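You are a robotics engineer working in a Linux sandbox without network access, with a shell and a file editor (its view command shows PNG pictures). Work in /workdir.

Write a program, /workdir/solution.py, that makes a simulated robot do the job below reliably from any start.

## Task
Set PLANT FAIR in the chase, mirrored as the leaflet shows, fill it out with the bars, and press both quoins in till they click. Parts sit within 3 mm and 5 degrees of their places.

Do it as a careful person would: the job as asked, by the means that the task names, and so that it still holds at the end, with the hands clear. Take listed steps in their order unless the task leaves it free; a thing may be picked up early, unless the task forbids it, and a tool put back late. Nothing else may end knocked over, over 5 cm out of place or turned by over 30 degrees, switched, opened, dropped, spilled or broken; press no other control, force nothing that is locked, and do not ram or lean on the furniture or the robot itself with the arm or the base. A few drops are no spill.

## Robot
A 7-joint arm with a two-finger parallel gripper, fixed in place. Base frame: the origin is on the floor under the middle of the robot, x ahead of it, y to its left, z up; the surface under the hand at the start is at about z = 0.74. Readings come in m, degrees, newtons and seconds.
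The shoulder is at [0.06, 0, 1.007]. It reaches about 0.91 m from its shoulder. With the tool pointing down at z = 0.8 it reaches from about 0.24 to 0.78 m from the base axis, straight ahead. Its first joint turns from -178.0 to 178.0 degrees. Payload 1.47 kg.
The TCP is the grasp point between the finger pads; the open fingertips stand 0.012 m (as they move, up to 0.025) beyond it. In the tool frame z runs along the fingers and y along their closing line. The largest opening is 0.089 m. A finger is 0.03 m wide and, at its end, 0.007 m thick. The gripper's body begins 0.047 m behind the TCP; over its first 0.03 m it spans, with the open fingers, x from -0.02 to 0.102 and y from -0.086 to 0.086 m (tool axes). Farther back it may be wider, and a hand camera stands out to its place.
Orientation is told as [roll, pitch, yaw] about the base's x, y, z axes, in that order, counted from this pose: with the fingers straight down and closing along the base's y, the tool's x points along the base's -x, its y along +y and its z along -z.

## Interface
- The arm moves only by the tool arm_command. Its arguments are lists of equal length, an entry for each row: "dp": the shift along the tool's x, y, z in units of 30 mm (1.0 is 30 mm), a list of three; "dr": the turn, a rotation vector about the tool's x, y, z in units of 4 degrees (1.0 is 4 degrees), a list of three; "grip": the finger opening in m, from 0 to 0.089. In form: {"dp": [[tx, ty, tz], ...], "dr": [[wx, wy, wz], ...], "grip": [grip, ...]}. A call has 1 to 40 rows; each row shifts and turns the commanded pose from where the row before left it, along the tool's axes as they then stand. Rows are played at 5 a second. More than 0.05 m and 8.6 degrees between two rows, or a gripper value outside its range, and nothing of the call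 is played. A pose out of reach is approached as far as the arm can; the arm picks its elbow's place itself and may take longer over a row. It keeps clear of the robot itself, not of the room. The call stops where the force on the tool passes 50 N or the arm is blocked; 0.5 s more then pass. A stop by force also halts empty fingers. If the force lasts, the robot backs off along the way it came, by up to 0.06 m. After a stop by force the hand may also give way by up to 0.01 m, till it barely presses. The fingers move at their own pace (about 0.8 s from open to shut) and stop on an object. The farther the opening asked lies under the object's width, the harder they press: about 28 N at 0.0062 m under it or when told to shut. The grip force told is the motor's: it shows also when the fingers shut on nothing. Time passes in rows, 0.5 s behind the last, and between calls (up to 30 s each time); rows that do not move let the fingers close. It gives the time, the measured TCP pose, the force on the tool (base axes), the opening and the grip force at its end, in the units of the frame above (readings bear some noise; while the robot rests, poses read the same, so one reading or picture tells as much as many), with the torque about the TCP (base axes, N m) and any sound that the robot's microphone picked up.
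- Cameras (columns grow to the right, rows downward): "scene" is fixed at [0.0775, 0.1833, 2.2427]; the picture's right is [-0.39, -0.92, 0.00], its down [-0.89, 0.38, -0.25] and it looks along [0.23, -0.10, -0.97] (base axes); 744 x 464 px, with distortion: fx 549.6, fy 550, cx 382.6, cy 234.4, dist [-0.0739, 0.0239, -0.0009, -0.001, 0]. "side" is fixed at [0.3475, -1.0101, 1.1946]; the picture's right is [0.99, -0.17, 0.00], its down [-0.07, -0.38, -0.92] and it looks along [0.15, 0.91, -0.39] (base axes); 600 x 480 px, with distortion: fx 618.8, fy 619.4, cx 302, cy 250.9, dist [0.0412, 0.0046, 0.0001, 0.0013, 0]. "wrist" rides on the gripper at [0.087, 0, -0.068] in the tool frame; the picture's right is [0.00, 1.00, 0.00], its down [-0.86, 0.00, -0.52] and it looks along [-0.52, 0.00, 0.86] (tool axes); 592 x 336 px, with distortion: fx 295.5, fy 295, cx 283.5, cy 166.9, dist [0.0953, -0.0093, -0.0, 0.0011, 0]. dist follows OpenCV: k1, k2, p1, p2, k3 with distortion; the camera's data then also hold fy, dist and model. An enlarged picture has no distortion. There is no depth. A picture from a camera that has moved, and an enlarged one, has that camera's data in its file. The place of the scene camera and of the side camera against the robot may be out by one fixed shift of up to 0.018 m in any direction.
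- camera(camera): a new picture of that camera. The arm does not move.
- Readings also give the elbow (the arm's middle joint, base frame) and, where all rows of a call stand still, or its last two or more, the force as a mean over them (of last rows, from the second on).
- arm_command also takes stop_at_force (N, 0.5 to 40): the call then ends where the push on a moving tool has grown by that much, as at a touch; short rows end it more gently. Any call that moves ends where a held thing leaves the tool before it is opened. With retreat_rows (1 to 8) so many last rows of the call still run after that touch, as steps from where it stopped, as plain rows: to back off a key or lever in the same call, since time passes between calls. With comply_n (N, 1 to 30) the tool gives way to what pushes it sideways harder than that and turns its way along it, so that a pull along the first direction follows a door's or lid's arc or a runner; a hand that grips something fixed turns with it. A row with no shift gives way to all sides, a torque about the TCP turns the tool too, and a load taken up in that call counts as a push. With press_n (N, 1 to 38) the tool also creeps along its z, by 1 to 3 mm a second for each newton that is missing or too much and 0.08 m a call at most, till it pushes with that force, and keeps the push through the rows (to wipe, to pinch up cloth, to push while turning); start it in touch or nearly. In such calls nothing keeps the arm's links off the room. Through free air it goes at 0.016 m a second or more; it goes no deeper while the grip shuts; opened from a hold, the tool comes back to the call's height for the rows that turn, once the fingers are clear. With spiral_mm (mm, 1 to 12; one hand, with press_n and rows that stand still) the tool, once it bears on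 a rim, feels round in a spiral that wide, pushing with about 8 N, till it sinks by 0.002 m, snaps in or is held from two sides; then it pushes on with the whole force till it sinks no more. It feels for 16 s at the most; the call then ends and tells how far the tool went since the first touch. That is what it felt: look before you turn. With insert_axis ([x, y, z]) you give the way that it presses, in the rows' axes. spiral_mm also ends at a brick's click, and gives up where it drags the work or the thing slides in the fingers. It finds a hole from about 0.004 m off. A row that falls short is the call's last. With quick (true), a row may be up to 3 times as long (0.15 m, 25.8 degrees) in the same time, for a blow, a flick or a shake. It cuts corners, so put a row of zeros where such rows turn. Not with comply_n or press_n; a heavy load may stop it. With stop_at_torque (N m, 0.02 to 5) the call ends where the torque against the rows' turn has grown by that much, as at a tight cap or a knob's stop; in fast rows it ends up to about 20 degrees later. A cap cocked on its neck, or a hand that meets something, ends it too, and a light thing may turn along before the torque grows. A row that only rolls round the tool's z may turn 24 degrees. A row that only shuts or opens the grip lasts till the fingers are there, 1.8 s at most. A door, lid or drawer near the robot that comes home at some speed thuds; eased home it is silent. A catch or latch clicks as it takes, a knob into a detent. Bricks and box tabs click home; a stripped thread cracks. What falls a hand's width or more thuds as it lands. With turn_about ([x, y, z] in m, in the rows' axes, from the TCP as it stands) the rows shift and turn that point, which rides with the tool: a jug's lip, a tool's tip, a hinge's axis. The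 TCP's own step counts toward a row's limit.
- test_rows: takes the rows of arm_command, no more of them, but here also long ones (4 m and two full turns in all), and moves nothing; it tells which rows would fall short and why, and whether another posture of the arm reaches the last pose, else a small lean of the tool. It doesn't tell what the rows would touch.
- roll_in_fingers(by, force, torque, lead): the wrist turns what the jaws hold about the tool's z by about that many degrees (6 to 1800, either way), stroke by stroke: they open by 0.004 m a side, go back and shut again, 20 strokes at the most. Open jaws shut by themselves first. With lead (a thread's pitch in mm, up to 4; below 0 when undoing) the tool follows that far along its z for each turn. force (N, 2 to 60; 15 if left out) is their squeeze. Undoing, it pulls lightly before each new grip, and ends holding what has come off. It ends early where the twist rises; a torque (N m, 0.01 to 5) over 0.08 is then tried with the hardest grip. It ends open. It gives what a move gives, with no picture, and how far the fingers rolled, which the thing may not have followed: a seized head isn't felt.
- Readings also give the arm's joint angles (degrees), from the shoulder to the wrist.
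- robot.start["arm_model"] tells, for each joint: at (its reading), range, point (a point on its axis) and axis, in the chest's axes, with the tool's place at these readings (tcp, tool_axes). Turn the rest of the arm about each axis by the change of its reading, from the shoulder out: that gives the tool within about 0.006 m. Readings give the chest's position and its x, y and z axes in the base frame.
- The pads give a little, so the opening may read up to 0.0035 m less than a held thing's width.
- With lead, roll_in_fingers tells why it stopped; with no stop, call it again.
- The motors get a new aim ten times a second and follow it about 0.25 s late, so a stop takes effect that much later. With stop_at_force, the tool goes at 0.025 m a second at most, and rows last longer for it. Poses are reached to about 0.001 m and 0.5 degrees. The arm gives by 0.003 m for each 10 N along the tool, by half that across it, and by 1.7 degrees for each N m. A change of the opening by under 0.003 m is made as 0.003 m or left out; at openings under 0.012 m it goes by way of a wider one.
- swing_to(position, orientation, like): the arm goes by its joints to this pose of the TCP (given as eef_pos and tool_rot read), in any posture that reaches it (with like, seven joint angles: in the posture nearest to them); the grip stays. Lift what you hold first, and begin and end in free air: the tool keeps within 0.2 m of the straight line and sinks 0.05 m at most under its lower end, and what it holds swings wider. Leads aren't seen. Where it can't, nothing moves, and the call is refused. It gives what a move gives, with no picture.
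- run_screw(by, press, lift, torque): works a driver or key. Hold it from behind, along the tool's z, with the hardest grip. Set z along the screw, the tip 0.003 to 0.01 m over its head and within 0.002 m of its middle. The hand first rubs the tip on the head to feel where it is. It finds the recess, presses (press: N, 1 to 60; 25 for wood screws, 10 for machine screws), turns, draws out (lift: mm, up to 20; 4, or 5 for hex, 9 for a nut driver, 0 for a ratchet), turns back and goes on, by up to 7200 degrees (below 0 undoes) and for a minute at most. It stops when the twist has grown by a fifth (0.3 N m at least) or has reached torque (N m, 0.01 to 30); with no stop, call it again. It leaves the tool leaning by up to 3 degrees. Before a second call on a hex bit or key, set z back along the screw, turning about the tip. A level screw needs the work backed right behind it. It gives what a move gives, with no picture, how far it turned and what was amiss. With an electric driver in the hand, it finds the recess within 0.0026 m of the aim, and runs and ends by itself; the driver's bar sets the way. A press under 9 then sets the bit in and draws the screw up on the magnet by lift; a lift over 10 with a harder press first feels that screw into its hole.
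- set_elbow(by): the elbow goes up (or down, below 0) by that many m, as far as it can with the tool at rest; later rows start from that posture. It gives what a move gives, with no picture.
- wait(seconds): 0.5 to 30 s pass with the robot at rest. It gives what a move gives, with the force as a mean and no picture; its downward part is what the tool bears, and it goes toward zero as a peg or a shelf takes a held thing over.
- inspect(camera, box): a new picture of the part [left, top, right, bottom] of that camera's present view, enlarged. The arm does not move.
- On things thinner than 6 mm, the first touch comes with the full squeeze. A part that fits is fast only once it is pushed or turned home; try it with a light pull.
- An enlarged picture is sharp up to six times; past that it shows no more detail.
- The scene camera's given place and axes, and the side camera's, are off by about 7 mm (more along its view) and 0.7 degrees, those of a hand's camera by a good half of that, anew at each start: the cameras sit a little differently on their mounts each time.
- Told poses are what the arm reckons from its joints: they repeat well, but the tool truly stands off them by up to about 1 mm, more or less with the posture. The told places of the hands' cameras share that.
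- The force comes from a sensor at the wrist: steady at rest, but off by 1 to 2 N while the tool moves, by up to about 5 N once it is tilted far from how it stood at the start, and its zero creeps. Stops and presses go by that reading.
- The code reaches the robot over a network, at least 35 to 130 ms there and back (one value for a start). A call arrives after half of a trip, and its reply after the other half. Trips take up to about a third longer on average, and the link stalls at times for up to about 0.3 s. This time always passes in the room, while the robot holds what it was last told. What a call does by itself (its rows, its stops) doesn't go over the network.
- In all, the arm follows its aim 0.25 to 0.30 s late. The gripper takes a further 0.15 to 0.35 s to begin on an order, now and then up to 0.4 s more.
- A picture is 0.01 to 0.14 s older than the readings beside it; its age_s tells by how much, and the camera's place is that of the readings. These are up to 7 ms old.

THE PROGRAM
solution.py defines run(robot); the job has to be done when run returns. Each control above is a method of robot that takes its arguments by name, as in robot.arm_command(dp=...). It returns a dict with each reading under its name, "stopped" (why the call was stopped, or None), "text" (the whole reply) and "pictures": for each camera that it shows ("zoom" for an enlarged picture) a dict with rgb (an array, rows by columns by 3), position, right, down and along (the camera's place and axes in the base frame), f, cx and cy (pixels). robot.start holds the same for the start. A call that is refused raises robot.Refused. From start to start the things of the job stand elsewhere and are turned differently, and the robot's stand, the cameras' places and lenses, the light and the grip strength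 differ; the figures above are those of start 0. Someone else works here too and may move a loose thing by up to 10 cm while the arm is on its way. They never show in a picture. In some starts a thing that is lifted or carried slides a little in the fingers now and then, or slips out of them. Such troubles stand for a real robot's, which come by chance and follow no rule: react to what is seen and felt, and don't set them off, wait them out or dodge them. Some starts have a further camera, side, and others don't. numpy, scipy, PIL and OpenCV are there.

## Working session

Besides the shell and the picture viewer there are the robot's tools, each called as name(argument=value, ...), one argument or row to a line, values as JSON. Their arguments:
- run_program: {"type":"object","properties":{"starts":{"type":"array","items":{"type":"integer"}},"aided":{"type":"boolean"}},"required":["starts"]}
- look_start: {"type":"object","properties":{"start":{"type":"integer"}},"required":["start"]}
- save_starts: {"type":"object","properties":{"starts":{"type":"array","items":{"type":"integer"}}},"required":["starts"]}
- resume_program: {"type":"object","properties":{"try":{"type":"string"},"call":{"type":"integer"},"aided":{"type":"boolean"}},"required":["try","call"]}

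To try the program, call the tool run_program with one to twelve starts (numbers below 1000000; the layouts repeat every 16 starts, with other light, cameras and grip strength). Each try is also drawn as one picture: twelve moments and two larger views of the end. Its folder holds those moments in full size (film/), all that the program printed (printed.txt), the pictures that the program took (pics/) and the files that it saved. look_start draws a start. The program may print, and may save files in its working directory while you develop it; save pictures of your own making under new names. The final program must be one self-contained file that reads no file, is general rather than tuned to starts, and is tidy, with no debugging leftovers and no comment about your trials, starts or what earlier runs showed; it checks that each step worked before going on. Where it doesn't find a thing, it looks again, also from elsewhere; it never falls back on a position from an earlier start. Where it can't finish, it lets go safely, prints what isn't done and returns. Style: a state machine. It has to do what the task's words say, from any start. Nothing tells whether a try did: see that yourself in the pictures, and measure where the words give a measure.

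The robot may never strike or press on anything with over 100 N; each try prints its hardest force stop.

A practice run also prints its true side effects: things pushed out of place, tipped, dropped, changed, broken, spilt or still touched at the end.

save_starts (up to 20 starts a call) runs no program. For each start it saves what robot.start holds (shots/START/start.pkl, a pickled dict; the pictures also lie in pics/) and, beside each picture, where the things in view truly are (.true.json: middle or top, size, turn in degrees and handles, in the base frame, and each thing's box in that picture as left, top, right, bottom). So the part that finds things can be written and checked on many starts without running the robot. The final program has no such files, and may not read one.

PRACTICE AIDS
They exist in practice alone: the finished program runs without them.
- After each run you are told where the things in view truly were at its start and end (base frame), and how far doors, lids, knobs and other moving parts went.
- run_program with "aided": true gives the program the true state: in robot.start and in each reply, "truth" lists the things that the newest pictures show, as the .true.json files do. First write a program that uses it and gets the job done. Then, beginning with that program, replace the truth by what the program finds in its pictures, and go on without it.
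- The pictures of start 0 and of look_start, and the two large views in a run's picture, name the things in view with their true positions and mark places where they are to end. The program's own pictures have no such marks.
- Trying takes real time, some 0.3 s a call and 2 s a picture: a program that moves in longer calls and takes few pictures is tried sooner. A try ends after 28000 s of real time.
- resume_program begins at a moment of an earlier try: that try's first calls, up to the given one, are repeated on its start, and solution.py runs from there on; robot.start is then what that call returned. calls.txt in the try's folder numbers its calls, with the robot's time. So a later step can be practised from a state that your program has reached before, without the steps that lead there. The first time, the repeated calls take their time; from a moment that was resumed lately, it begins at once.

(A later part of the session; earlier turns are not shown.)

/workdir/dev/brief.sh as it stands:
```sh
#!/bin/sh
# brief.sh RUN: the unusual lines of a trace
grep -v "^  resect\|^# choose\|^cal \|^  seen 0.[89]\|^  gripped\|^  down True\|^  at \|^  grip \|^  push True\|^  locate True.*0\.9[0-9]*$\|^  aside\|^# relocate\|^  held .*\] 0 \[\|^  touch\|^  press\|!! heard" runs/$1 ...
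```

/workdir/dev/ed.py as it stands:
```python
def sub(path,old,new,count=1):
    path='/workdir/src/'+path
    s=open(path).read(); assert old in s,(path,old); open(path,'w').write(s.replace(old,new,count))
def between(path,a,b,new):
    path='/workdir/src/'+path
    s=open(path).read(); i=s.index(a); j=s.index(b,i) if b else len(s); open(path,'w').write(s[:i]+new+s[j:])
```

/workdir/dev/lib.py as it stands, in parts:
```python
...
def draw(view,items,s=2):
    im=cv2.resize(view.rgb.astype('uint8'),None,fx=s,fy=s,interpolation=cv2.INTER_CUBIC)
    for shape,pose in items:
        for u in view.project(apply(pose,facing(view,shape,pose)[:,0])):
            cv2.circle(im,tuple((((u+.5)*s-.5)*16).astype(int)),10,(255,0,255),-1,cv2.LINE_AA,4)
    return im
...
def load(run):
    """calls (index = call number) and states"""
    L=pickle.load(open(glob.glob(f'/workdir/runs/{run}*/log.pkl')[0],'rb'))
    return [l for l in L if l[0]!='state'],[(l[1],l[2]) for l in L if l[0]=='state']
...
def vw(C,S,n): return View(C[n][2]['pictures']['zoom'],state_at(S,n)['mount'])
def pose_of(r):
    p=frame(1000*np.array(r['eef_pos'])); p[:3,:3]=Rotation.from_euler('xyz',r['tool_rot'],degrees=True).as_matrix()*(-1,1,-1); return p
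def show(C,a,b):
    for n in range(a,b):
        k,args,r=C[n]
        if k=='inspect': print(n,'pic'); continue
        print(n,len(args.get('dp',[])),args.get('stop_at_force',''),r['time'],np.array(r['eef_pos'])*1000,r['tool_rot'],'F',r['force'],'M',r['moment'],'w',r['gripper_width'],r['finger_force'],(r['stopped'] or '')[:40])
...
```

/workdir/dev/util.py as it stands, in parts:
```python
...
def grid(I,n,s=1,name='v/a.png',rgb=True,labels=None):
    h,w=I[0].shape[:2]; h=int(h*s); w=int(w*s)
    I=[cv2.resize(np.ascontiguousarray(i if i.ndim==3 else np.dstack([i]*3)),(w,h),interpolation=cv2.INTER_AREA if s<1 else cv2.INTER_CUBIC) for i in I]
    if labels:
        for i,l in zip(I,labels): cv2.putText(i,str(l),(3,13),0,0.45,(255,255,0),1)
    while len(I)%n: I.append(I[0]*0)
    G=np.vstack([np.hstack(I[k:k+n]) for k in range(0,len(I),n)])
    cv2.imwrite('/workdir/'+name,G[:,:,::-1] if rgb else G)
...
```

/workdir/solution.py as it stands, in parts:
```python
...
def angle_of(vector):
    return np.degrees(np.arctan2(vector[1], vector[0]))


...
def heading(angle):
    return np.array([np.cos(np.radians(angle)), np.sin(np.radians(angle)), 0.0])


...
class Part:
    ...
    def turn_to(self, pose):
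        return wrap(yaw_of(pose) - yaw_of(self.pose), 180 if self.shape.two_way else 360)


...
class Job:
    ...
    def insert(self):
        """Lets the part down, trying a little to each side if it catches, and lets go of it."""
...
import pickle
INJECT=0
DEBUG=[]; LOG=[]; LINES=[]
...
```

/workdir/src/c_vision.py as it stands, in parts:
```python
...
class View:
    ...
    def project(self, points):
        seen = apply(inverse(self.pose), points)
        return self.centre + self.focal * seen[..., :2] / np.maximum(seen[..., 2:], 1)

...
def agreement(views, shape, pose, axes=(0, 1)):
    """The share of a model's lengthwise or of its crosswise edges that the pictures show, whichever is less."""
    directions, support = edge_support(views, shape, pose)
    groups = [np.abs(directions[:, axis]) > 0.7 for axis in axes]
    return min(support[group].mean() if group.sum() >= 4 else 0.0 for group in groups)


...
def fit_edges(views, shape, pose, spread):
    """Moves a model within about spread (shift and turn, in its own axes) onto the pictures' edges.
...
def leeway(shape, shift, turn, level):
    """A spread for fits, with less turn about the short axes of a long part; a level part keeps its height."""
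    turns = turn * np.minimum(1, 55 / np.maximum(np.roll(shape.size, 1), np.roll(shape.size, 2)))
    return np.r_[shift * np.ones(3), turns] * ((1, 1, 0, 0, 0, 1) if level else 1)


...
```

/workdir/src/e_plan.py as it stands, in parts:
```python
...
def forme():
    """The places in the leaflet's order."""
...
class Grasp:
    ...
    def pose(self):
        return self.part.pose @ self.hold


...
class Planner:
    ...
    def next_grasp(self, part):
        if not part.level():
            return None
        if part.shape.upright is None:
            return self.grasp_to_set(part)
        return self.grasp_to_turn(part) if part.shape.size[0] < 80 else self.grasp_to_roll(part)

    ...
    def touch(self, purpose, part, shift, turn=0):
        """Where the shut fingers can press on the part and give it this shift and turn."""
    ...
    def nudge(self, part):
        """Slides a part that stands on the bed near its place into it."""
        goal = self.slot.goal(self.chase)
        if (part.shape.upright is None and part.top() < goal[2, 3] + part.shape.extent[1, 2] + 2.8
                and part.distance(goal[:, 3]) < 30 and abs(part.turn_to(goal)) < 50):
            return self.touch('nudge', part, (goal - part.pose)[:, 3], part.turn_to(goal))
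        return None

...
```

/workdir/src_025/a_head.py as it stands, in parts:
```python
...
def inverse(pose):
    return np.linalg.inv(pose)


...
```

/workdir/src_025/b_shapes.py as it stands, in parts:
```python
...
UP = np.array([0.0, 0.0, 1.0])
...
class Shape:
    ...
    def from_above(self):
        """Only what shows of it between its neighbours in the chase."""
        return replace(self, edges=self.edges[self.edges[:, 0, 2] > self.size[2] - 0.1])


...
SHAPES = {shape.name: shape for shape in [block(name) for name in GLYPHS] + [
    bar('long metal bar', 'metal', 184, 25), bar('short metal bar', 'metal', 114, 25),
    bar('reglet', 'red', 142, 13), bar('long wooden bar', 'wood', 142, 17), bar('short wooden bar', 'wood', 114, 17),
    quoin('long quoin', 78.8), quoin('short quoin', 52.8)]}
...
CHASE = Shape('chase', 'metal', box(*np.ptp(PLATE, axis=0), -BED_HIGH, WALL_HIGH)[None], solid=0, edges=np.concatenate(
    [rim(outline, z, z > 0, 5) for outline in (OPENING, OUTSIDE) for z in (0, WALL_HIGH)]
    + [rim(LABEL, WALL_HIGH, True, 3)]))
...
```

```bash
cd /workdir && dev/brief.sh 027_start28 170 | head -30; for s in 37 38 31; do echo == $s; dev/brief.sh 026_start$s 130 | grep -v " set \[\| fetch \[\| turn \[\|located None\|seen 0.[67]"; done
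```

```text
stock 11 AEFfllss [(array([207., 529.]), array([62.23, 59.4 ])), (array([354., 705.]), array([8., 6.])), (array([ 932.73, -401.47]), array([90.89, 34.01]))]
A drag [861.33  26.65 790.51 -20.2   46.92 -17.27] 0.0 2.81
A drag [860.76  26.7  790.51 -20.2   46.92 -17.27] 0.0 2.81
  dragged True [ 0.19 -1.01 -0.06] [1.0, 1.2, 3.5]
  located None [178.47 283.73  -8.1 ] 47.64 0.0
A fetch [808.76  27.7  770.67 -50.06  28.89 -34.5 ] 59.6 6.58
  located None [ -7.84 258.27  -8.1 ] 54.66 0.0
A set [640.22  32.87 776.09 -68.21   0.     0.  ] 53.6 12.0
F set [701.31  40.2  776.09 -85.12   0.     0.  ] 53.6 12.0
F set [701.14  40.2  776.09 -84.86   0.     0.  ] 53.6 12.0
  check long metal bar 0.84 0.95 0.98 [ 0.81 -0.19] 0.02
flower fetch [843.21  38.93 769.17  37.07  46.28  34.97] 32.6 3.88
flower fetch [843.82  39.03 770.43  36.36  41.88  30.83] 32.6 5.14
  located None [-47.98 314.65  -8.1 ] 75.55 0.0
flower set [644.61  38.63 776.09 -53.09   0.     0.  ] 53.6 12.0
long wooden bar set [489.36 -37.12 774.84 -10.15   0.     0.  ] 28.6 9.5
  check long metal bar 0.83 0.94 0.98 [ 0.8  -0.17] 0.04
short wooden bar set [361.57  13.99 774.84  75.64   0.     0.  ] 28.6 9.5
long quoin turn [379.44  -6.37 763.64  43.96  37.43  36.1 ] 89.0 7.59
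  located None [-160.63 -124.76   -8.1 ] 127.75 0.0
long quoin set [385.73  -5.24 772.35 -47.01   0.     0.  ] 27.8 7.0
  check long metal bar 0.83 0.93 0.98 [ 0.84 -0.05] 0.03
  check long metal bar 0.82 0.93 0.98 [ 0.99 -0.08] -0.06
short quoin fetch [710.51 -35.71 765.5  129.76   0.     0.  ] 64.8 3.0
  located [-90   0   0] [ -27.11 -466.03   -8.1 ] 4.29 0.0
short quoin turn [648.58 -36.99 768.18 -48.72 -13.2   15.03] 64.8 5.68
  located None [ -27.97 -467.38   -8.1 ] -176.06 0.0
short quoin set [639.82 -36.22 772.35  40.16   0.     0.  ] 27.8 7.0
  check long metal bar 0.82 0.94 0.98 [ 0.88 -0.12] 0.01
  check long metal bar 0.83 0.93 0.97 [ 0.85 -0.06] 0.18
== 37
stock 22 AAEFILNPRTfflllrsss [(array([ 205.25, -516.25]), array([64.35, 59.4 ])), (array([204. , 519.5]), array([60.1 , 57.28])), 
SETBACK a part has slipped out of the fingers
# recover call 152 t 264.4
  located [-90   0   0] [  2.48 -10.03   0.  ] 171.03 0.0
  locate True [('[-90   0   0]', 4.13, 1309, 0), ('[-90   0   0]', 4.09, 1289, 0), ('[90  0  0]', 3.43, 1191, 0)] 0.83
  locate False [('[-90   0   0]', 4.17, 1346, 1), ('[-90   0   0]', 4.12, 1325, 1), ('[-90   0   0]', 4.05, 1309, 0)] 0.93
  located [-90   0   0] [-40.08 202.57  -8.1 ] -165.75 0.0
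  locate True [('[-90   0   0]', 3.92, 889, 0), ('[90  0  0]', 3.85, 871, 0), ('[90  0  0]', 3.4, 889, 0)] 0.83
  locate False [('[-90   0   0]', 4.35, 945, 0), ('[90  0  0]', 4.31, 927, 0), ('[90  0  0]', 4.24, 895, 0)] 0.93
  located [-90   0   0] [-38.78 194.2   -8.1 ] -165.99 0.0
  locate True [('None', 4.79, 1111, 0), ('None', 4.68, 1060, 0), ('[-90   0   0]', 4.31, 1138, 0)] 0.82
  locate False [('None', 5.67, 1136, 0), ('None', 5.53, 1079, 0), ('None', 4.79, 1111, 0)] 0.96
  held [0.42 0.74 0.8 ] 1 [-0.37  0.1  -3.82] [-0.  0.  0.] 42.0
  held [0.46 0.81 0.81] 1 [-0.26  0.44 -4.05] [-0.  0. -0.] 42.0
  held [0.41 0.84 0.85] 1 [ 0.08 -0.38 -3.03] [-0.  0.  0.] 42.0
  locate True [('[-90   0   0]', 4.27, 1240, 0), ('[-90   0   0]', 3.89, 1261, 0), ('[-90   0   0]', 3.87, 1261, 0)] 0.84
  locate False [('[-90   0   0]', 4.58, 1361, 1), ('[-90   0   0]', 4.05, 1240, 0), ('[-90   0   0]', 3.89, 1360, 2)] 0.97
  located [-90   0   0] [-142.   -435.75   -8.1 ] 41.53 0.0
  locate True [('[-90   0   0]', 3.52, 915, 0), ('[-90   0   0]', 3.18, 966, 0), ('[-90   0   0]', 3.16, 966, 0)] 0.78
  locate False [('[-90   0   0]', 4.05, 1008, 1), ('[-90   0   0]', 3.52, 915, 0), ('[-90   0   0]', 3.38, 1007, 0)] 0.9
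  located [-90   0   0] [  22.86 -244.33   -8.1 ] -78.86 0.0
  held [0.69 0.83 0.83] 1 [-0.07 -0.09 -2.17] [ 0.  0. -0.] 16.0
  check reglet 0.88 0.9 0.98 [1.66 1.06] 0.05
# finish call 670 t 1255.3
== 38
stock 22 AAEFILNPRTfflllrsss [(array([ 206.25, -525.25]), array([60.1 , 56.57])), (array([ 248.5, -177.5]), array([11.,  7.])), (a
  down False 6.41 [-0.41 -1.25 17.9 ] [-0.1   0.3  -0.39] [-0.4, 0.2, 0.0]
  down False 13.52 [ 0.64 -0.88 18.2 ] [-0.2   0.1  -0.19] [-0.6, -0.1, 0.6]
  located [-90   0   0] [ -42.53 -304.52   -8.1 ] -82.77 0.0
  check long metal bar 0.84 0.95 0.98 [ 1.   -0.23] 0.01
  check short wooden bar 0.82 0.92 0.97 [1.34 0.1 ] -0.55
# finish call 616 t 1059.1
== 31
stock 24 AAEFILNPRTfflllrsss [(array([ 205.75, -523.75]), array([64.35, 59.4 ])), (array([206.75, 519.75]), array([51.62, 49.5 ]))
  check T 0.72 0.8 0.88 [ 0.36 -1.99] 0.12
MISPLACED T True
T nudge [576.2    9.17 795.5   -9.01   0.     0.  ] 0.0 0.0
  dragged True [0.93 1.03 0.1 ] [-1.1, -1.3, 3.4]
  check T 0.74 0.81 0.95 [ 0.57 -1.73] 0.15
  check L 0.75 0.86 0.91 [0.98 0.84] -0.64
  down False 6.3 [-1.42 -1.19  5.3 ] [0.2  0.1  0.15] [0.3, 0.6, -0.3]
  down False 13.63 [ 0.35 -1.26 18.2 ] [-0.    0.1   0.35] [-0.4, 0.4, -0.6]
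  located [-90   0   0] [  14.71 -254.94   -8.1 ] 81.55 0.0
  down False 10.74 [ 0.18  0.02 13.89] [-0.1  -0.3   0.25] [0.3, 0.2, -1.4]
  check long metal bar 0.82 0.92 0.96 [ 1.05 -0.43] -0.0
  located [-90   0   0] [  62.78 -238.2    -8.1 ] 147.49 0.0
  check short wooden bar 0.77 0.88 0.97 [1.31 0.25] -0.48
# finish call 632 t 1084.3
```

```bash
cd /workdir && grep -n "MISPLACED" -B6 -A12 runs/026_start31/trace.txt | cut -c1-150; grep -n "down False" -B4 -A3 runs/026_start38/trace.txt | cut -c1-130; cat dev/t31.py
```

```text
49-  grip 42.0 41.6 [ 0.47 -0.37  0.59] [-0.1, -0.1, -0.1]
50-  gripped 0.94 [ 0.01 -0.75  0.  ]
51-  held [0.68 0.69 0.69] 0 [0.03 0.12 0.37] [ 0. -0.  0.] 42.0
52-  down True 6.72 [-0.93 -1.17  7.1 ] [-0.1  -0.    0.05] [0.0, 0.1, -0.2]
53-  at [0.28 0.23 7.1 ] [-0.1  -0.    0.05] [0.0, -0.1, -0.3] False
54-  check T 0.72 0.8 0.88 [ 0.36 -1.99] 0.12
55:MISPLACED T True
56-# choose call 140 t 239.0
57-T nudge [576.2    9.17 795.5   -9.01   0.     0.  ] 0.0 0.0
58-  dragged True [0.93 1.03 0.1 ] [-1.1, -1.3, 3.4]
59-  check T 0.74 0.81 0.95 [ 0.57 -1.73] 0.15
60-# choose call 153 t 258.3
61-N set [355.03  22.47 775.79 -16.06   0.     0.  ] 53.6 12.0
62-  seen 0.95 [-0.02 -0.22  0.  ] -0.15
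63-# choose call 157 t 264.5
64-N set [355.24  22.45 775.79 -16.2    0.     0.  ] 53.6 12.0
65-  grip 42.3 41.6 [-0.1  -0.13 -0.51] [0.0, 0.0, 0.2]
66-  gripped 0.87 [-0.05 -0.26  0.  ]
67-  held [0.79 0.79 0.8 ] 0 [ 0.27  0.27 -0.08] [-0.  0.  0.] 42.3
133-R set [429.98  19.94 776.29  80.98   0.     0.  ] 53.6 12.0
134-  grip 42.0 41.6 [0.17 0.44 0.19] [-0.1, 0.2, 0.3]
135-  gripped 0.85 [-0.11 -0.18  0.  ]
136-  held [0.77 0.76 0.78] 0 [ 0.2  -0.03 -0.01] [-0.  0. -0.] 42.0
137:  down False 6.41 [-0.41 -1.25 17.9 ] [-0.1   0.3  -0.39] [-0.4, 0.2, 0.0]
138-  down True 6.41 [-2.38 -1.92  6.3 ] [ 0.1  -0.1   0.11] [-0.2, 0.1, -0.1]
139-  at [0.62 0.57 6.3 ] [ 0.1  -0.1   0.11] [-0.6, 0.1, -0.3] False
140-# choose call 339 t 578.0
--
191-long wooden bar set [544.04 -38.15 775.04  14.89   0.     0.  ] 28.6 9.5
192-  grip 16.8 16.6 [ 0.21  0.64 -0.06] [-0.4, 0.2, 0.3]
193-  gripped 0.97 [-0.43  0.18  0.  ]
194-  held [0.7  0.72 0.71] 0 [ 0.13 -0.16  0.2 ] [-0. -0.  0.] 16.8
195:  down False 13.52 [ 0.64 -0.88 18.2 ] [-0.2   0.1  -0.19] [-0.6, -0.1, 0.6]
196-  down True 13.52 [-0.13 -2.68 13.8 ] [-0.1   0.1  -0.19] [-0.2, -0.1, 0.0]
197-  at [-0.04  0.7  13.6 ] [ 0.1  -0.2   0.21] [-1.0, -1.1, 0.2] False
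198-# choose call 476 t 812.6
exec(open('/workdir/dev/lib.py').read())
names=[s.name for s in forme()]; places=[s.place for s in forme()]
R=[]
for run in sys.argv[1:]:
    C,S=load(run)
    for k,(name,st) in enumerate(S[:-1]):
        if name!='check' or k%2: continue
        V=[vw(C,S,n) for n in range(st['call']+1,S[k+1][1]['call']+1) if C[n][0]=='inspect']
        if len(V)!=2: continue
        for reg in (0,1):
            if reg:
                for v in V:
                    p,sc=fit_edges([v],CHASE,st['chase'],(0.7,0.7,0.5,0.15,0.15,0.15)); v.pose=st['chase']@inverse(p)@v.pose
            for nm,pl,pose in zip(names,places,st['done']):
                if pose is None: continue
                tops=SHAPES[nm].from_above()
                level,score=fit_edges(V,tops,st['chase']@pl,leeway(tops,1,1.5,True))
                free,better=fit_edges(V,tops,level,leeway(tops,2,3,False))
                off=(inverse(st['chase'])@level-pl)[:2,3]
                R.append((run,st['call'],reg,nm,score,better,agreement(V,tops,level),*off,(inverse(level)@free)[2,3],Part(tops,free).lean()))
pickle.dump(R,open('/tmp/R.pkl','wb'))
for reg in (0,1):
    print('reg',reg)
    for nm in dict.fromkeys(names):
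        A=np.array([r[4:] for r in R if r[2]==reg and r[3]==nm])
        if len(A): print(f'{nm:17}',len(A),'score %.2f min %.2f'%(A[:,0].mean(),A[:,0].min()),'gain %.2f max %.2f'%((A[:,1]-A[:,0]).mean(),(A[:,1]-A[:,0]).max()),'agree min %.2f'%A[:,2].min(),'off',A[:,3:5].mean(0),A[:,3:5].std(0),'dz %.2f'%A[:,5].mean(),'lean %.1f'%A[:,6].mean())
```

```bash
cd /workdir && cat > dev/t35.py <<'EOF'
exec(open('/workdir/dev/lib.py').read())
run=sys.argv[1]; C,S=load(run); ims=[]; slots=forme(); i=int(sys.argv[2])
for call in map(int,sys.argv[3:]):
    k=max(k for k,(n,s) in enumerate(S) if n=='check' and s['call']<call); st=S[k][1]
    V=[vw(C,S,n) for n in range(st['call']+1,S[k+1][1]['call']+1) if C[n][0]=='inspect'][:2]
    for v in V:
        p,sc=fit_edges([v],CHASE,st['chase'],(0.7,0.7,0.5,0.15,0.15,0.15)); v.pose=st['chase']@inverse(p)@v.pose
    tops=SHAPES[slots[i].name].from_above(); pose,score=fit_edges(V,tops,st['done'][i],leeway(tops,1,1.5,True))
    tr=[t for t in C[S[k+1][1]['call']][2].get('truth',[]) if abs(t.get('middle',[0,0])[0]*1000-pose[0,3])<6 and abs(t['middle'][1]*1000-pose[1,3])<6]
    print(call,score,agreement(V,tops,pose),pose[:3,3],(inverse(st['chase'])@pose-slots[i].place)[:2,3],[(t['name'],t['middle']) for t in tr])
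    for v in V:
        c=(v.project(pose[:3,3]+15*UP)*6).astype(int); im=draw(v,[(tops,pose)],6); ims.append(im[c[1]-200:c[1]+200,c[0]-170:c[0]+170])
grid(ims,4)
EOF
python3 dev/t35.py 026_start31 2 140 153 630
```

```text
140 0.7215171387627071 0.884513292993818 [628.83  91.84 747.9 ] [ 0.36 -1.99] []
153 0.7369837386133801 0.9478790455934952 [629.04  92.1  747.9 ] [ 0.57 -1.73] []
630 0.774207776676974 0.9237383067607879 [629.42  94.4  747.9 ] [0.95 0.57] []
```

View /workdir/v/a.png

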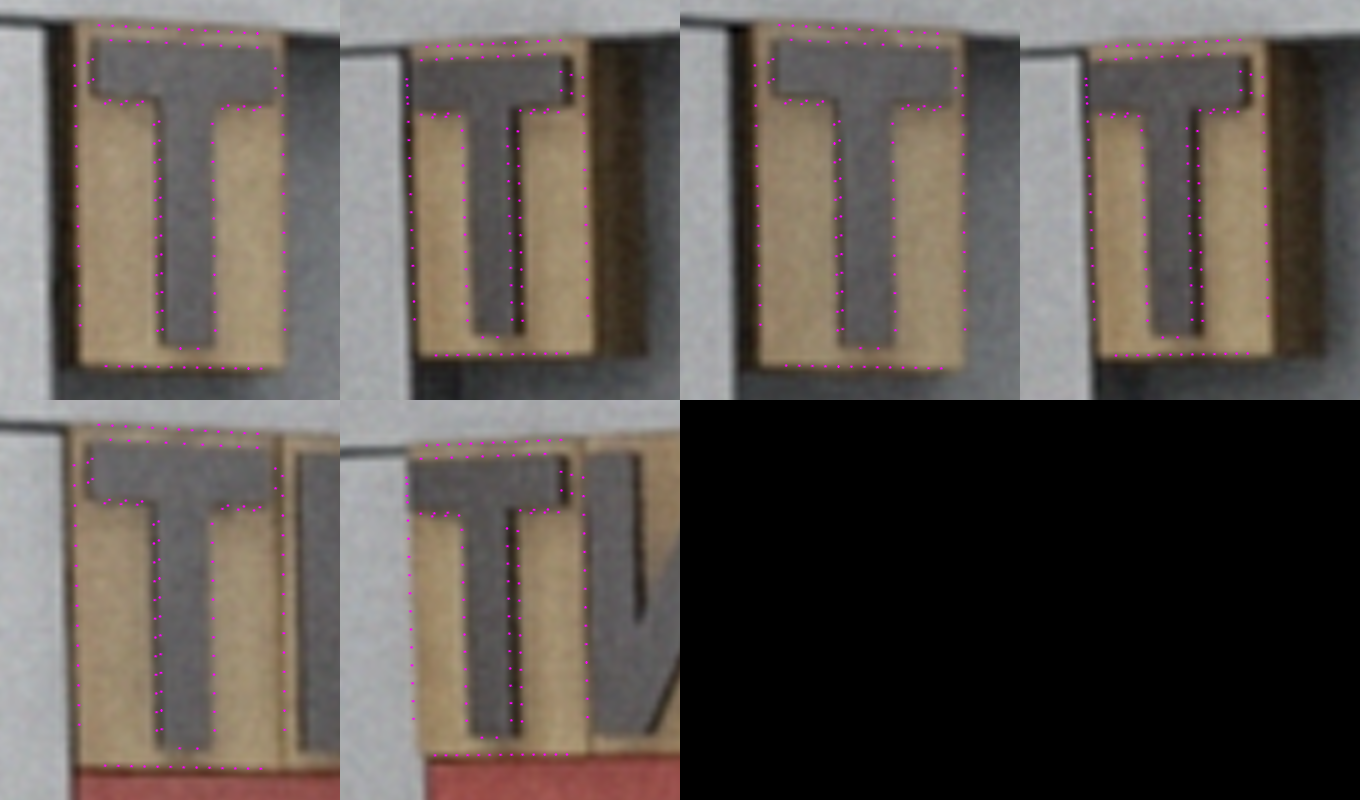

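```bash
cd /workdir && cat > /tmp/q.py <<'EOF'
exec(open('/workdir/dev/lib.py').read())
C,S=load('026_start31')
for n in (131,132,133,134,135,136,137,138,139,140,144,145,146,153):
    r=C[n][2]; T=[(t['middle'],t.get('turn',t.get('turned'))) for t in r.get('truth',[]) if 'type t' in str(t)]
    print(n,C[n][0],T, (pose_of(r)[:3,3] if 'eef_pos' in r else ''), r.get('gripper_width'))
print(S[-1][1]['chase'][:3,3])
EOF
python3 /tmp/q.py
```

```text
Traceback (most recent call last):
  File "/tmp/q.py", line 4, in <module>
    r=C[n][2]; T=[(t['middle'],t.get('turn',t.get('turned'))) for t in r.get('truth',[]) if 'type t' in str(t)]
                   ~^^^^^^^^^^
KeyError: 'middle'
```

```bash
cd /workdir && cat > /tmp/e4.py <<'EOF'
import sys; sys.path.insert(0,'/workdir/dev')
from ed import *
sub('e_plan.py','''        """Slides a part that stands on the bed near its place into it."""''','''        """Slides a part that stands on the bed near its place into it; the fingers go a little farther than it does."""''')
sub('e_plan.py','''            return self.touch('nudge', part, (goal - part.pose)[:, 3], part.turn_to(goal))''','''            shift = (goal - part.pose)[:, 3]
            return self.touch('nudge', part, shift + 1.5 * heading(angle_of(shift))[0:3] * 1 if False else shift[:3] + 1.5 * heading(angle_of(shift)), part.turn_to(goal))''')
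between('e_plan.py','''            shift = (goal - part.pose)[:, 3]''','''        return None

    def drag''','''            shift = (goal - part.pose)[:3, 3]
            return self.touch('nudge', part, shift + 1.5 * heading(angle_of(shift)), part.turn_to(goal))
''')
EOF
python3 /tmp/e4.py; grep -n "def nudge" -A10 src/e_plan.py; ./build.sh; sed -i 's/^INJECT=0/INJECT=0.5/' solution.py
```

```text
240:    def nudge(self, part):
241-        """Slides a part that stands on the bed near its place into it; the fingers go a little farther than it does."""
242-        goal = self.slot.goal(self.chase)
243-        if (part.shape.upright is None and part.top() < goal[2, 3] + part.shape.extent[1, 2] + 2.8
244-                and part.distance(goal[:, 3]) < 30 and abs(part.turn_to(goal)) < 50):
245-            shift = (goal - part.pose)[:3, 3]
246-            return self.touch('nudge', part, shift + 1.5 * heading(angle_of(shift)), part.turn_to(goal))
247-        return None
248-
249-    def drag(self, part):
250-        """Slides the part to where the fingers have the most room around it, and nearer if it lies far off."""
1695 solution.py
```

run_program(
  starts=[32,33,34,36],
  aided=true,
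)

```text
start 32: the program ran to its end; ended at 2094 s after 1122 calls; force stops 0; side effects: none; picture: runs/028_start32/film.png
truly, at the start (base frame, m): long metal bar middle [0.545, -0.35, 0.749], turned -1.0 degrees; short metal bar middle [0.587, -0.246, 0.749], turned 172.0 degrees; red reglet middle [0.62, -0.501, 0.749], turned 144.0 degrees; short wooden bar middle [0.414, -0.071, 0.749], turned 154.0 degrees; long wooden bar middle [0.527, -0.405, 0.749], turned -172.0 degrees; wood type t block middle [0.535, 0.392, 0.752], turned -163.0 degrees; wood type n block middle [0.576, 0.177, 0.752], turned 23.0 degrees; wood type a block middle [0.813, 0.383, 0.752], turned 9.0 degrees; wood type l block middle [0.332, 0.356, 0.752], turned 100.0 degrees; wood type p block middle [0.734, 0.501, 0.752], turned -91.0 degrees; flower ornament middle [0.763, -0.101, 0.752], turned -131.0 degrees; wood type r block middle [0.361, 0.163, 0.752], turned 140.0 degrees; wood type i block middle [0.622, 0.303, 0.752], turned -169.0 degrees; wood type a block middle [0.368, 0.032, 0.752], turned 54.0 degrees; wood type f block middle [0.508, 0.303, 0.752], turned -143.0 degrees; flower ornament middle [0.797, 0.299, 0.752], turned -85.0 degrees
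truly, at the end (base frame, m): long metal bar middle [0.663, -0.01, 0.757], turned 90.0 degrees; short metal bar middle [0.592, 0.07, 0.757], turned 180.0 degrees; red reglet middle [0.602, -0.013, 0.757], turned -90.0 degrees; short wooden bar middle [0.592, -0.093, 0.757], turned 180.0 degrees; long wooden bar middle [0.544, -0.013, 0.757], turned -90.0 degrees; wood type t block middle [0.629, 0.044, 0.76], turned -90.0 degrees; wood type n block middle [0.629, 0.015, 0.76], turned 90.0 degrees; wood type a block middle [0.574, -0.023, 0.76], turned -90.0 degrees; wood type l block middle [0.629, -0.045, 0.76], turned -90.0 degrees; wood type p block middle [0.629, -0.07, 0.76], turned -90.0 degrees; flower ornament middle [0.574, 0.047, 0.76], turned -90.0 degrees; wood type r block middle [0.574, 0.022, 0.76], turned -90.0 degrees; wood type i block middle [0.574, 0.001, 0.76], turned 90.0 degrees; wood type a block middle [0.629, -0.017, 0.76], turned -90.0 degrees; wood type f block middle [0.574, -0.051, 0.76], turned -90.0 degrees; flower ornament middle [0.574, -0.074, 0.76], turned -90.0 degrees
Setback: a part has slipped out of the fingers
Setback: the fingers missed the short metal bar
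Setback: a part has slipped out of the fingers
Setback: a part has slipped out of the fingers
Setback: a part has slipped out of the fingers
Setback: a part has slipped out of the fingers
Setback: a part has slipped out of the fingers
Setback: a part has slipped out of the fingers
Setback: a part has slipped out of the fingers
Setback: a part has slipped out of the fingers
Setback: a part has slipped out of the fingers
The forme is set and both quoins have clicked.

start 33: the program ran to its end; ended at 1976 s after 972 calls; force stops 0; side effects: none; picture: runs/028_start33/film.png
truly, at the start (base frame, m): long metal bar middle [0.382, -0.039, 0.749], turned 67.0 degrees; short metal bar middle [0.552, -0.53, 0.749], turned 84.0 degrees; red reglet middle [0.501, -0.178, 0.749], turned -12.0 degrees; short wooden bar middle [0.701, -0.213, 0.749], turned -128.0 degrees; long wooden bar middle [0.742, -0.353, 0.749], turned -92.0 degrees; wood type t block middle [0.347, 0.147, 0.752], turned 77.0 degrees; wood type n block middle [0.441, 0.303, 0.752], turned -77.0 degrees; wood type a block middle [0.74, 0.046, 0.752], turned 39.0 degrees; wood type l block middle [0.531, 0.34, 0.752], turned -109.0 degrees; wood type p block middle [0.435, 0.411, 0.752], turned -8.0 degrees; flower ornament middle [0.783, 0.363, 0.752], turned -158.0 degrees; wood type r block middle [0.376, 0.332, 0.752], turned -150.0 degrees; wood type i block middle [0.52, 0.204, 0.752], turned -80.0 degrees; wood type a block middle [0.568, 0.503, 0.752], turned -136.0 degrees; wood type f block middle [0.597, 0.22, 0.752], turned 134.0 degrees; flower ornament middle [0.438, 0.121, 0.752], turned -67.0 degrees
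truly, at the end (base frame, m): 
The fingers met something on the way to the long metal bar.
Setback: a part has slipped out of the fingers
Setback: a part has slipped out of the fingers
Setback: a part has slipped out of the fingers
Setback: a part has slipped out of the fingers
Setback: a part has slipped out of the fingers
Setback: a part has slipped out of the fingers
Setback: a part has slipped out of the fingers
Setback: a part has slipped out of the fingers
Setback: a part has slipped out of the fingers
Setback: the fingers missed the flower
Setback: the fingers missed the flower
Setback: the fingers missed the flower
Setback: a part has slipped out of the fingers
Setback: the fingers missed the flower
Not done: flower, long wooden bar, short wooden bar, long quoin, short quoin

start 34: the program ran to its end; ended at 1600 s after 838 calls; force stops 0; side effects: none; picture: runs/028_start34/film.png
truly, at the start (base frame, m): long metal bar middle [0.6, -0.58, 0.749], turned -25.0 degrees; short metal bar middle [0.771, -0.447, 0.749], turned 159.0 degrees; red reglet middle [0.622, -0.423, 0.749], turned -4.0 degrees; short wooden bar middle [0.442, -0.256, 0.749], turned 1.0 degrees; long wooden bar middle [0.42, -0.36, 0.749], turned -165.0 degrees; wood type t block middle [0.526, 0.257, 0.752], turned -22.0 degrees; wood type n block middle [0.506, 0.132, 0.752], turned 135.0 degrees; wood type a block middle [0.623, 0.469, 0.752], turned 1.0 degrees; wood type l block middle [0.449, -0.173, 0.752], turned -94.0 degrees; wood type p block middle [0.369, 0.121, 0.752], turned 9.0 degrees; flower ornament middle [0.342, 0.23, 0.752], turned 160.0 degrees; wood type r block middle [0.685, 0.206, 0.752], turned 147.0 degrees; wood type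 i block middle [0.711, 0.291, 0.752], turned -68.0 degrees; wood type a block middle [0.46, -0.065, 0.752], turned 116.0 degrees; wood type f block middle [0.59, 0.347, 0.752], turned -87.0 degrees; flower ornament middle [0.615, 0.166, 0.752], turned -11.0 degrees
truly, at the end (base frame, m): long metal bar middle [0.663, -0.061, 0.757], turned 90.0 degrees; short metal bar middle [0.592, 0.02, 0.757], turned 180.0 degrees; red reglet middle [0.602, -0.064, 0.757], turned 90.0 degrees; short wooden bar middle [0.592, -0.144, 0.757], turned 0.0 degrees; long wooden bar middle [0.545, -0.064, 0.757], turned -90.0 degrees; wood type t block middle [0.629, -0.006, 0.76], turned -90.0 degrees; wood type n block middle [0.629, -0.035, 0.76], turned 90.0 degrees; wood type a block middle [0.574, -0.073, 0.76], turned -90.0 degrees; wood type l block middle [0.629, -0.095, 0.76], turned -90.0 degrees; wood type p block middle [0.629, -0.121, 0.76], turned -90.0 degrees; flower ornament middle [0.574, -0.003, 0.76], turned 90.0 degrees; wood type r block middle [0.574, -0.028, 0.76], turned -90.0 degrees; wood type i block middle [0.574, -0.049, 0.76], turned -90.0 degrees; wood type a block middle [0.629, -0.067, 0.76], turned -90.0 degrees; wood type f block middle [0.574, -0.101, 0.76], turned -90.0 degrees; flower ornament middle [0.574, -0.124, 0.76], turned -90.0 degrees
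Setback: a part has slipped out of the fingers
Setback: a part has slipped out of the fingers
Setback: a part has slipped out of the fingers
Setback: the fingers missed the A
Setback: a part has slipped out of the fingers
Setback: a part has slipped out of the fingers
Setback: a part has slipped out of the fingers
Setback: a part has slipped out of the fingers
The forme is set and both quoins have clicked.

start 36: the program ran to its end; ended at 1887 s after 1064 calls; force stops 0; side effects: none; picture: runs/028_start36/film.png
truly, at the start (base frame, m): long metal bar middle [0.507, -0.452, 0.749], turned -75.0 degrees; short metal bar middle [0.641, -0.253, 0.749], turned -86.0 degrees; red reglet middle [0.61, -0.467, 0.749], turned -59.0 degrees; short wooden bar middle [0.529, -0.24, 0.749], turned -112.0 degrees; long wooden bar middle [0.412, -0.222, 0.749], turned 90.0 degrees; wood type t block middle [0.432, 0.039, 0.752], turned 111.0 degrees; wood type n block middle [0.389, 0.325, 0.752], turned -81.0 degrees; wood type a block middle [0.533, 0.394, 0.752], turned -33.0 degrees; wood type l block middle [0.705, 0.292, 0.752], turned 103.0 degrees; wood type p block middle [0.696, 0.502, 0.752], turned -126.0 degrees; flower ornament middle [0.738, 0.354, 0.752], turned -32.0 degrees; wood type r block middle [0.646, 0.37, 0.752], turned 117.0 degrees; wood type i block middle [0.559, 0.213, 0.752], turned -146.0 degrees; wood type a block middle [0.413, -0.101, 0.752], turned -156.0 degrees; wood type f block middle [0.79, 0.283, 0.752], turned -95.0 degrees; flower ornament middle [0.621, 0.2, 0.752], turned -81.0 degrees
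truly, at the end (base frame, m): long metal bar middle [0.663, -0.01, 0.757], turned -90.0 degrees; short metal bar middle [0.592, 0.07, 0.757], turned 0.0 degrees; red reglet middle [0.602, -0.013, 0.757], turned -90.0 degrees; short wooden bar middle [0.593, -0.094, 0.756], turned 0.0 degrees; long wooden bar middle [0.544, -0.013, 0.757], turned 90.0 degrees; wood type t block middle [0.629, 0.044, 0.76], turned -90.0 degrees; wood type n block middle [0.629, 0.015, 0.76], turned -90.0 degrees; wood type a block middle [0.574, -0.023, 0.76], turned -90.0 degrees; wood type l block middle [0.629, -0.045, 0.76], turned -90.0 degrees; wood type p block middle [0.629, -0.07, 0.76], turned -90.0 degrees; flower ornament middle [0.574, -0.074, 0.76], turned -90.0 degrees; wood type r block middle [0.574, 0.022, 0.76], turned -90.0 degrees; wood type i block middle [0.574, 0.001, 0.76], turned -90.0 degrees; wood type a block middle [0.629, -0.017, 0.76], turned -90.0 degrees; wood type f block middle [0.574, -0.051, 0.76], turned -90.0 degrees; flower ornament middle [0.574, 0.047, 0.76], turned -90.0 degrees
Setback: a part has slipped out of the fingers
Setback: a part has slipped out of the fingers
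Setback: a part has slipped out of the fingers
Setback: a part has slipped out of the fingers
Setback: the fingers missed the T
Setback: a part has slipped out of the fingers
Setback: a part has slipped out of the fingers
Setback: a part has slipped out of the fingers
Setback: a part has slipped out of the fingers
Setback: a part has slipped out of the fingers
Setback: a part has slipped out of the fingers
Setback: a part has slipped out of the fingers
Setback: a part has slipped out of the fingers
Setback: a part has slipped out of the fingers
Setback: a part has slipped out of the fingers
The forme is set and both quoins have clicked.
```

```bash
cd /workdir && head -22 runs/028_start33/trace.txt | grep -v resect | cut -c1-150; echo ...; n=$(grep -n "^flower" runs/028_start33/trace.txt | awk -F: '{print $1}' | tr '\n' ' '); echo $n; grep -n "^F set" runs/028_start33/trace.txt | tail -1
```

```text
cal [-3.38 -1.7  -4.62 -0.73  0.28  0.32] [606.5  -10.25 749.4 ] -0.26 0.25
cal [-2.83 -0.86 -4.   -0.58  0.23  0.17] [606.54 -10.39 749.4 ] -0.11 0.29
stock 23 AAEFILNPRTfflllrsss [(array([208., 521.]), array([66.47, 63.64])), (array([ 205.75, -518.25]), array([59.4 , 55.86])), (array([ 250. , -131.5
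# choose call 49 t 76.9
long metal bar set [330.58  -4.2  769.41  70.57   0.     0.  ] 36.6 3.0
  seen 0.97 [-0.2  -0.57  0.  ] 0.17
# choose call 53 t 83.2
long metal bar set [331.01  -4.27 769.41  70.81   0.     0.  ] 36.6 3.0
  EARLY [ -0.01  -0.32 -14.19]
# search call 57 t 90.2
stock 22 AAEFILNPRTffllrsss [(array([ 252. , -128.5]), array([6.36, 6.36])), (array([342.26, -80.28]), array([182.46,  24.47])), (array([ 455.5, -635.
...
206 209 219 285 288 296 306 313 320 327 334 342 349 356 363 371 378 385 392 400 407 414 421 428 435 442 449 457
278:F set [579.71  22.64 777.29 -69.16   0.     0.  ] 53.6 12.0
```

```bash
cd /workdir && sed -n '23,36p;284,345p' runs/028_start33/trace.txt | cut -c1-150; cat > /tmp/q.py <<'EOF'
exec(open('/workdir/dev/lib.py').read())
C,S=load('028_start33')
show(C,32,39)
EOF
python3 /tmp/q.py | cut -c1-200; grep -h "^cal" runs/02[4-8]*/trace.txt | awk 'NR%2==0' | sed 's/.*\] \[//' | tr '\n' ';'
```

```text
# choose call 81 t 115.6
# relocate call 81 t 115.6
  locate True [('None', 1.79, 4974, 0), ('[-90   0   0]', 1.62, 4336, 0), ('[-90   0   0]', 1.43, 4319, 0)] 0.18
  locate False [('None', 1.7, 4974, 0), ('[-90   0   0]', 1.54, 4336, 0), ('[-90   0   0]', 1.35, 4319, 0)] 0.18
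# relocate call 87 t 130.4
  locate True [('[-90   0   0]', 2.11, 1233, 0), ('[-90   0   0]', 2.1, 1228, 0)] 0.28
  locate False [('None', 3.32, 3584, 1), ('[-90   0   0]', 2.81, 3787, 3), ('[-90   0   0]', 2.79, 3768, 3)] 0.73
  located None [-265.24  -68.25  -10.04] 66.15 1.34
# choose call 93 t 145.6
long metal bar fetch [292.6  -15.51 772.86  81.65  -1.33  -0.2 ] 36.6 8.4
  grip 25.2 24.6 [-0.61 -0.    0.06] [0.0, 0.1, -0.1]
  aside [400.   -45.   774.81  81.57   0.     0.  ] [ 343.25 -282.91  742.09] [-0.26 -0.19 36.6 ]
# relocate call 104 t 173.3
  locate True [('None', 3.78, 4091, 0)] 0.75
# choose call 639 t 1225.6
flower fetch [806.76  26.57 772.58  -3.56  29.94  -1.86] 53.6 7.29
  seen 0.83 [-0.38 -0.34  0.  ] -0.92
# choose call 643 t 1233.8
flower fetch [806.45  26.6  772.58  -4.52  29.91  -2.36] 53.6 7.29
  grip 42.1 41.6 [-0.02 -0.09 -0.5 ] [0.0, -0.2, -0.2]
  aside [636.21  27.03 772.58  -4.52  29.91  -2.37] [630.48 290.09 741.72] [ -0.2   -0.31 -67.4 ]
# relocate call 652 t 1254.9
  locate True [('None', 3.8, 827, 0), ('None', 3.76, 810, 0), ('[-90   0   0]', 2.94, 772, 0)] 0.85
  locate False [('None', 4.13, 833, 1), ('None', 4.04, 797, 1), ('None', 4.03, 793, 1)] 0.95
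  located None [ 23.95 300.31  -8.1 ] 113.08 0.0
# choose call 658 t 1262.3
flower set [646.59  26.88 777.29  -3.79   0.     0.  ] 53.6 12.0
  grip 42.1 41.6 [0.27 0.   0.09] [-0.2, 0.0, -0.3]
  gripped 0.93 [0.04 0.69 0.  ]
INJECT 13.99
SETBACK a part has slipped out of the fingers
# recover call 668 t 1296.7
# relocate call 671 t 1302.2
  locate True [('[-90   0   0]', 3.74, 1012, 0), ('[-90   0   0]', 3.7, 994, 0), ('[90  0  0]', 3.54, 977, 0)] 0.9
  located [-90   0   0] [-23.31 -79.59   0.  ] 123.42 0.0
# choose call 677 t 1310.2
flower fetch [520.9  -10.78 791.47  44.21  32.26  31.38] 89.0 18.08
SETBACK a part has slipped out of the fingers
# recover call 682 t 1326.8
# relocate call 685 t 1332.8
  locate True [('[-90   0   0]', 3.7, 998, 0), ('[-90   0   0]', 3.67, 979, 0), ('[-90   0   0]', 3.47, 900, 0)] 0.9
  located [-90   0   0] [-18.92 -79.43   0.  ] 116.29 0.0
# choose call 691 t 1341.1
flower drag [535.06  -9.66 797.   125.95   0.     0.  ] 0.0 0.0
  pressed [0.51 0.51 0.  ] [-2.0, 0.5, 3.9]
  dragged True [0.56 1.61 0.2 ] [0.4, 1.7, 2.7]
# relocate call 698 t 1360.3
  locate True [('[-90   0   0]', 3.9, 1014, 0), ('[-90   0   0]', 3.85, 995, 0), ('[-90   0   0]', 3.56, 965, 0)] 0.95
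  located [-90   0   0] [-19.31 -86.11   0.  ] 116.31 0.0
# choose call 704 t 1370.3
flower drag [535.82 -10.37 797.   126.68   0.     0.  ] 0.0 0.0
  pressed [0.19 0.91 0.1 ] [-2.2, 0.7, 4.9]
  dragged True [-1.72  1.6   0.3 ] [1.9, -0.5, 3.3]
# relocate call 711 t 1389.8
  locate True [('[-90   0   0]', 3.91, 1016, 0), ('[-90   0   0]', 3.86, 995, 0), ('[-90   0   0]', 3.61, 895, 0)] 0.96
  located [-90   0   0] [-19.24 -86.02   0.  ] 116.93 0.0
# choose call 717 t 1400.1
flower drag [535.88 -10.36 797.   127.29   0.     0.  ] 0.0 0.0
  pressed [-0.86  0.08  0.2 ] [-0.9, 0.4, 4.9]
  dragged True [-1.87  0.98  0.2 ] [1.2, -0.8, 3.9]
# relocate call 724 t 1419.4
  locate True [('[-90   0   0]', 3.87, 1015, 0), ('[-90   0   0]', 3.85, 996, 0), ('[90  0  0]', 3.71, 986, 0)] 0.95
  located [-90   0   0] [-20.3  -84.09   0.  ] 116.69 0.0
# choose call 730 t 1429.5
flower fetch [ 531.49  -10.42  792.99 -142.88   -9.57   -7.24] 89.0 19.59
  grip 0.0 41.6 [-3.19  1.01 -6.72] [-0.5, 4.0, 10.5]
SETBACK the fingers missed the flower
# recover call 735 t 1447.2
# relocate call 738 t 1453.5
  locate True [('[-90   0   0]', 3.9, 1013, 0), ('[-90   0   0]', 3.84, 991, 0), ('[-90   0   0]', 3.69, 929, 0)] 0.95
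  located [-90   0   0] [-20.13 -84.43   0.  ] 116.51 0.0
# choose call 744 t 1463.4
flower drag [534.72 -10.21 797.   126.72   0.     0.  ] 0.0 0.0
  pressed [-0.43  1.52  0.2 ] [-0.8, 0.8, 4.5]
  dragged True [0.69 1.52 0.  ] [-0.3, 3.3, 5.4]
# relocate call 751 t 1482.8
32 0  42.6 [606.4 -19.  978.3] [0.0, -0.2, 89.1] F [0.0, -0.1, -0.1] M [0.02, 0.0, 0.0] w 0.0889 0.0 
33 pic
34 5  44.6 [606.5 -10.2 807.5] [-0.1, 0.3, 89.3] F [-0.1, 0.0, 0.4] M [0.01, 0.0, 0.0] w 0.0 17.8 
35 7 4.0 46.7 [607.  -10.5 779.4] [-0.1, 0.3, 89.2] F [0.0, -0.1, -0.1] M [0.01, -0.01, 0.01] w 0.0 18.2 
36 26 3 49.5 [607.  -10.5 773.7] [-0.1, 0.3, 89.3] F [0.0, 0.0, 0.5] M [0.0, 0.03, 0.01] w 0.0 18.6 stopped in row 11: the force on the tool
37 2  50.7 [606.  -10.3 813.3] [-0.1, 0.3, 89.2] F [0.0, -0.1, 0.0] M [0.02, 0.0, 0.0] w 0.0 18.8 
38 3  51.9 [606.  -25.7 813.6] [-0.1, -0.2, 89.4] F [-0.1, 0.1, 0.1] M [-0.01, -0.01, 0.0] w 0.0 18.5 
604.91 -10.47 747.9 ] 0.24 0.33;605.37 -60.27 748.4 ] 0.11 0.19;604.32 -60.32 747.6 ] -0.01 0.27;604.42  -9.63 747.4 ] 0.01 0.23;605.1   90.16 748.  ] 0.08 0.22;604.14 -10.73 747.8 ] -0.23 0.35;604.72 191.02 747.9 ] 0.07 0.29;604.87  39.88 747.8 ] -0.23 0.22;604.97  89.28 748.2 ] -0.1 0.2;605.01  40.31 747.9 ] 0.05 0.18;603.26  -9.35 747.  ] 0.0 0.36;605.09 -60.44 748.4 ] 0.09 0.2;604.72 -10.15 748.2 ] 0.08 0.22;606.54 -10.39 749.4 ] -0.11 0.29;604.91 -60.46 748.2 ] -0.06 0.19;604.74 -10.17 748.2 ] -0.06 0.28;
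```

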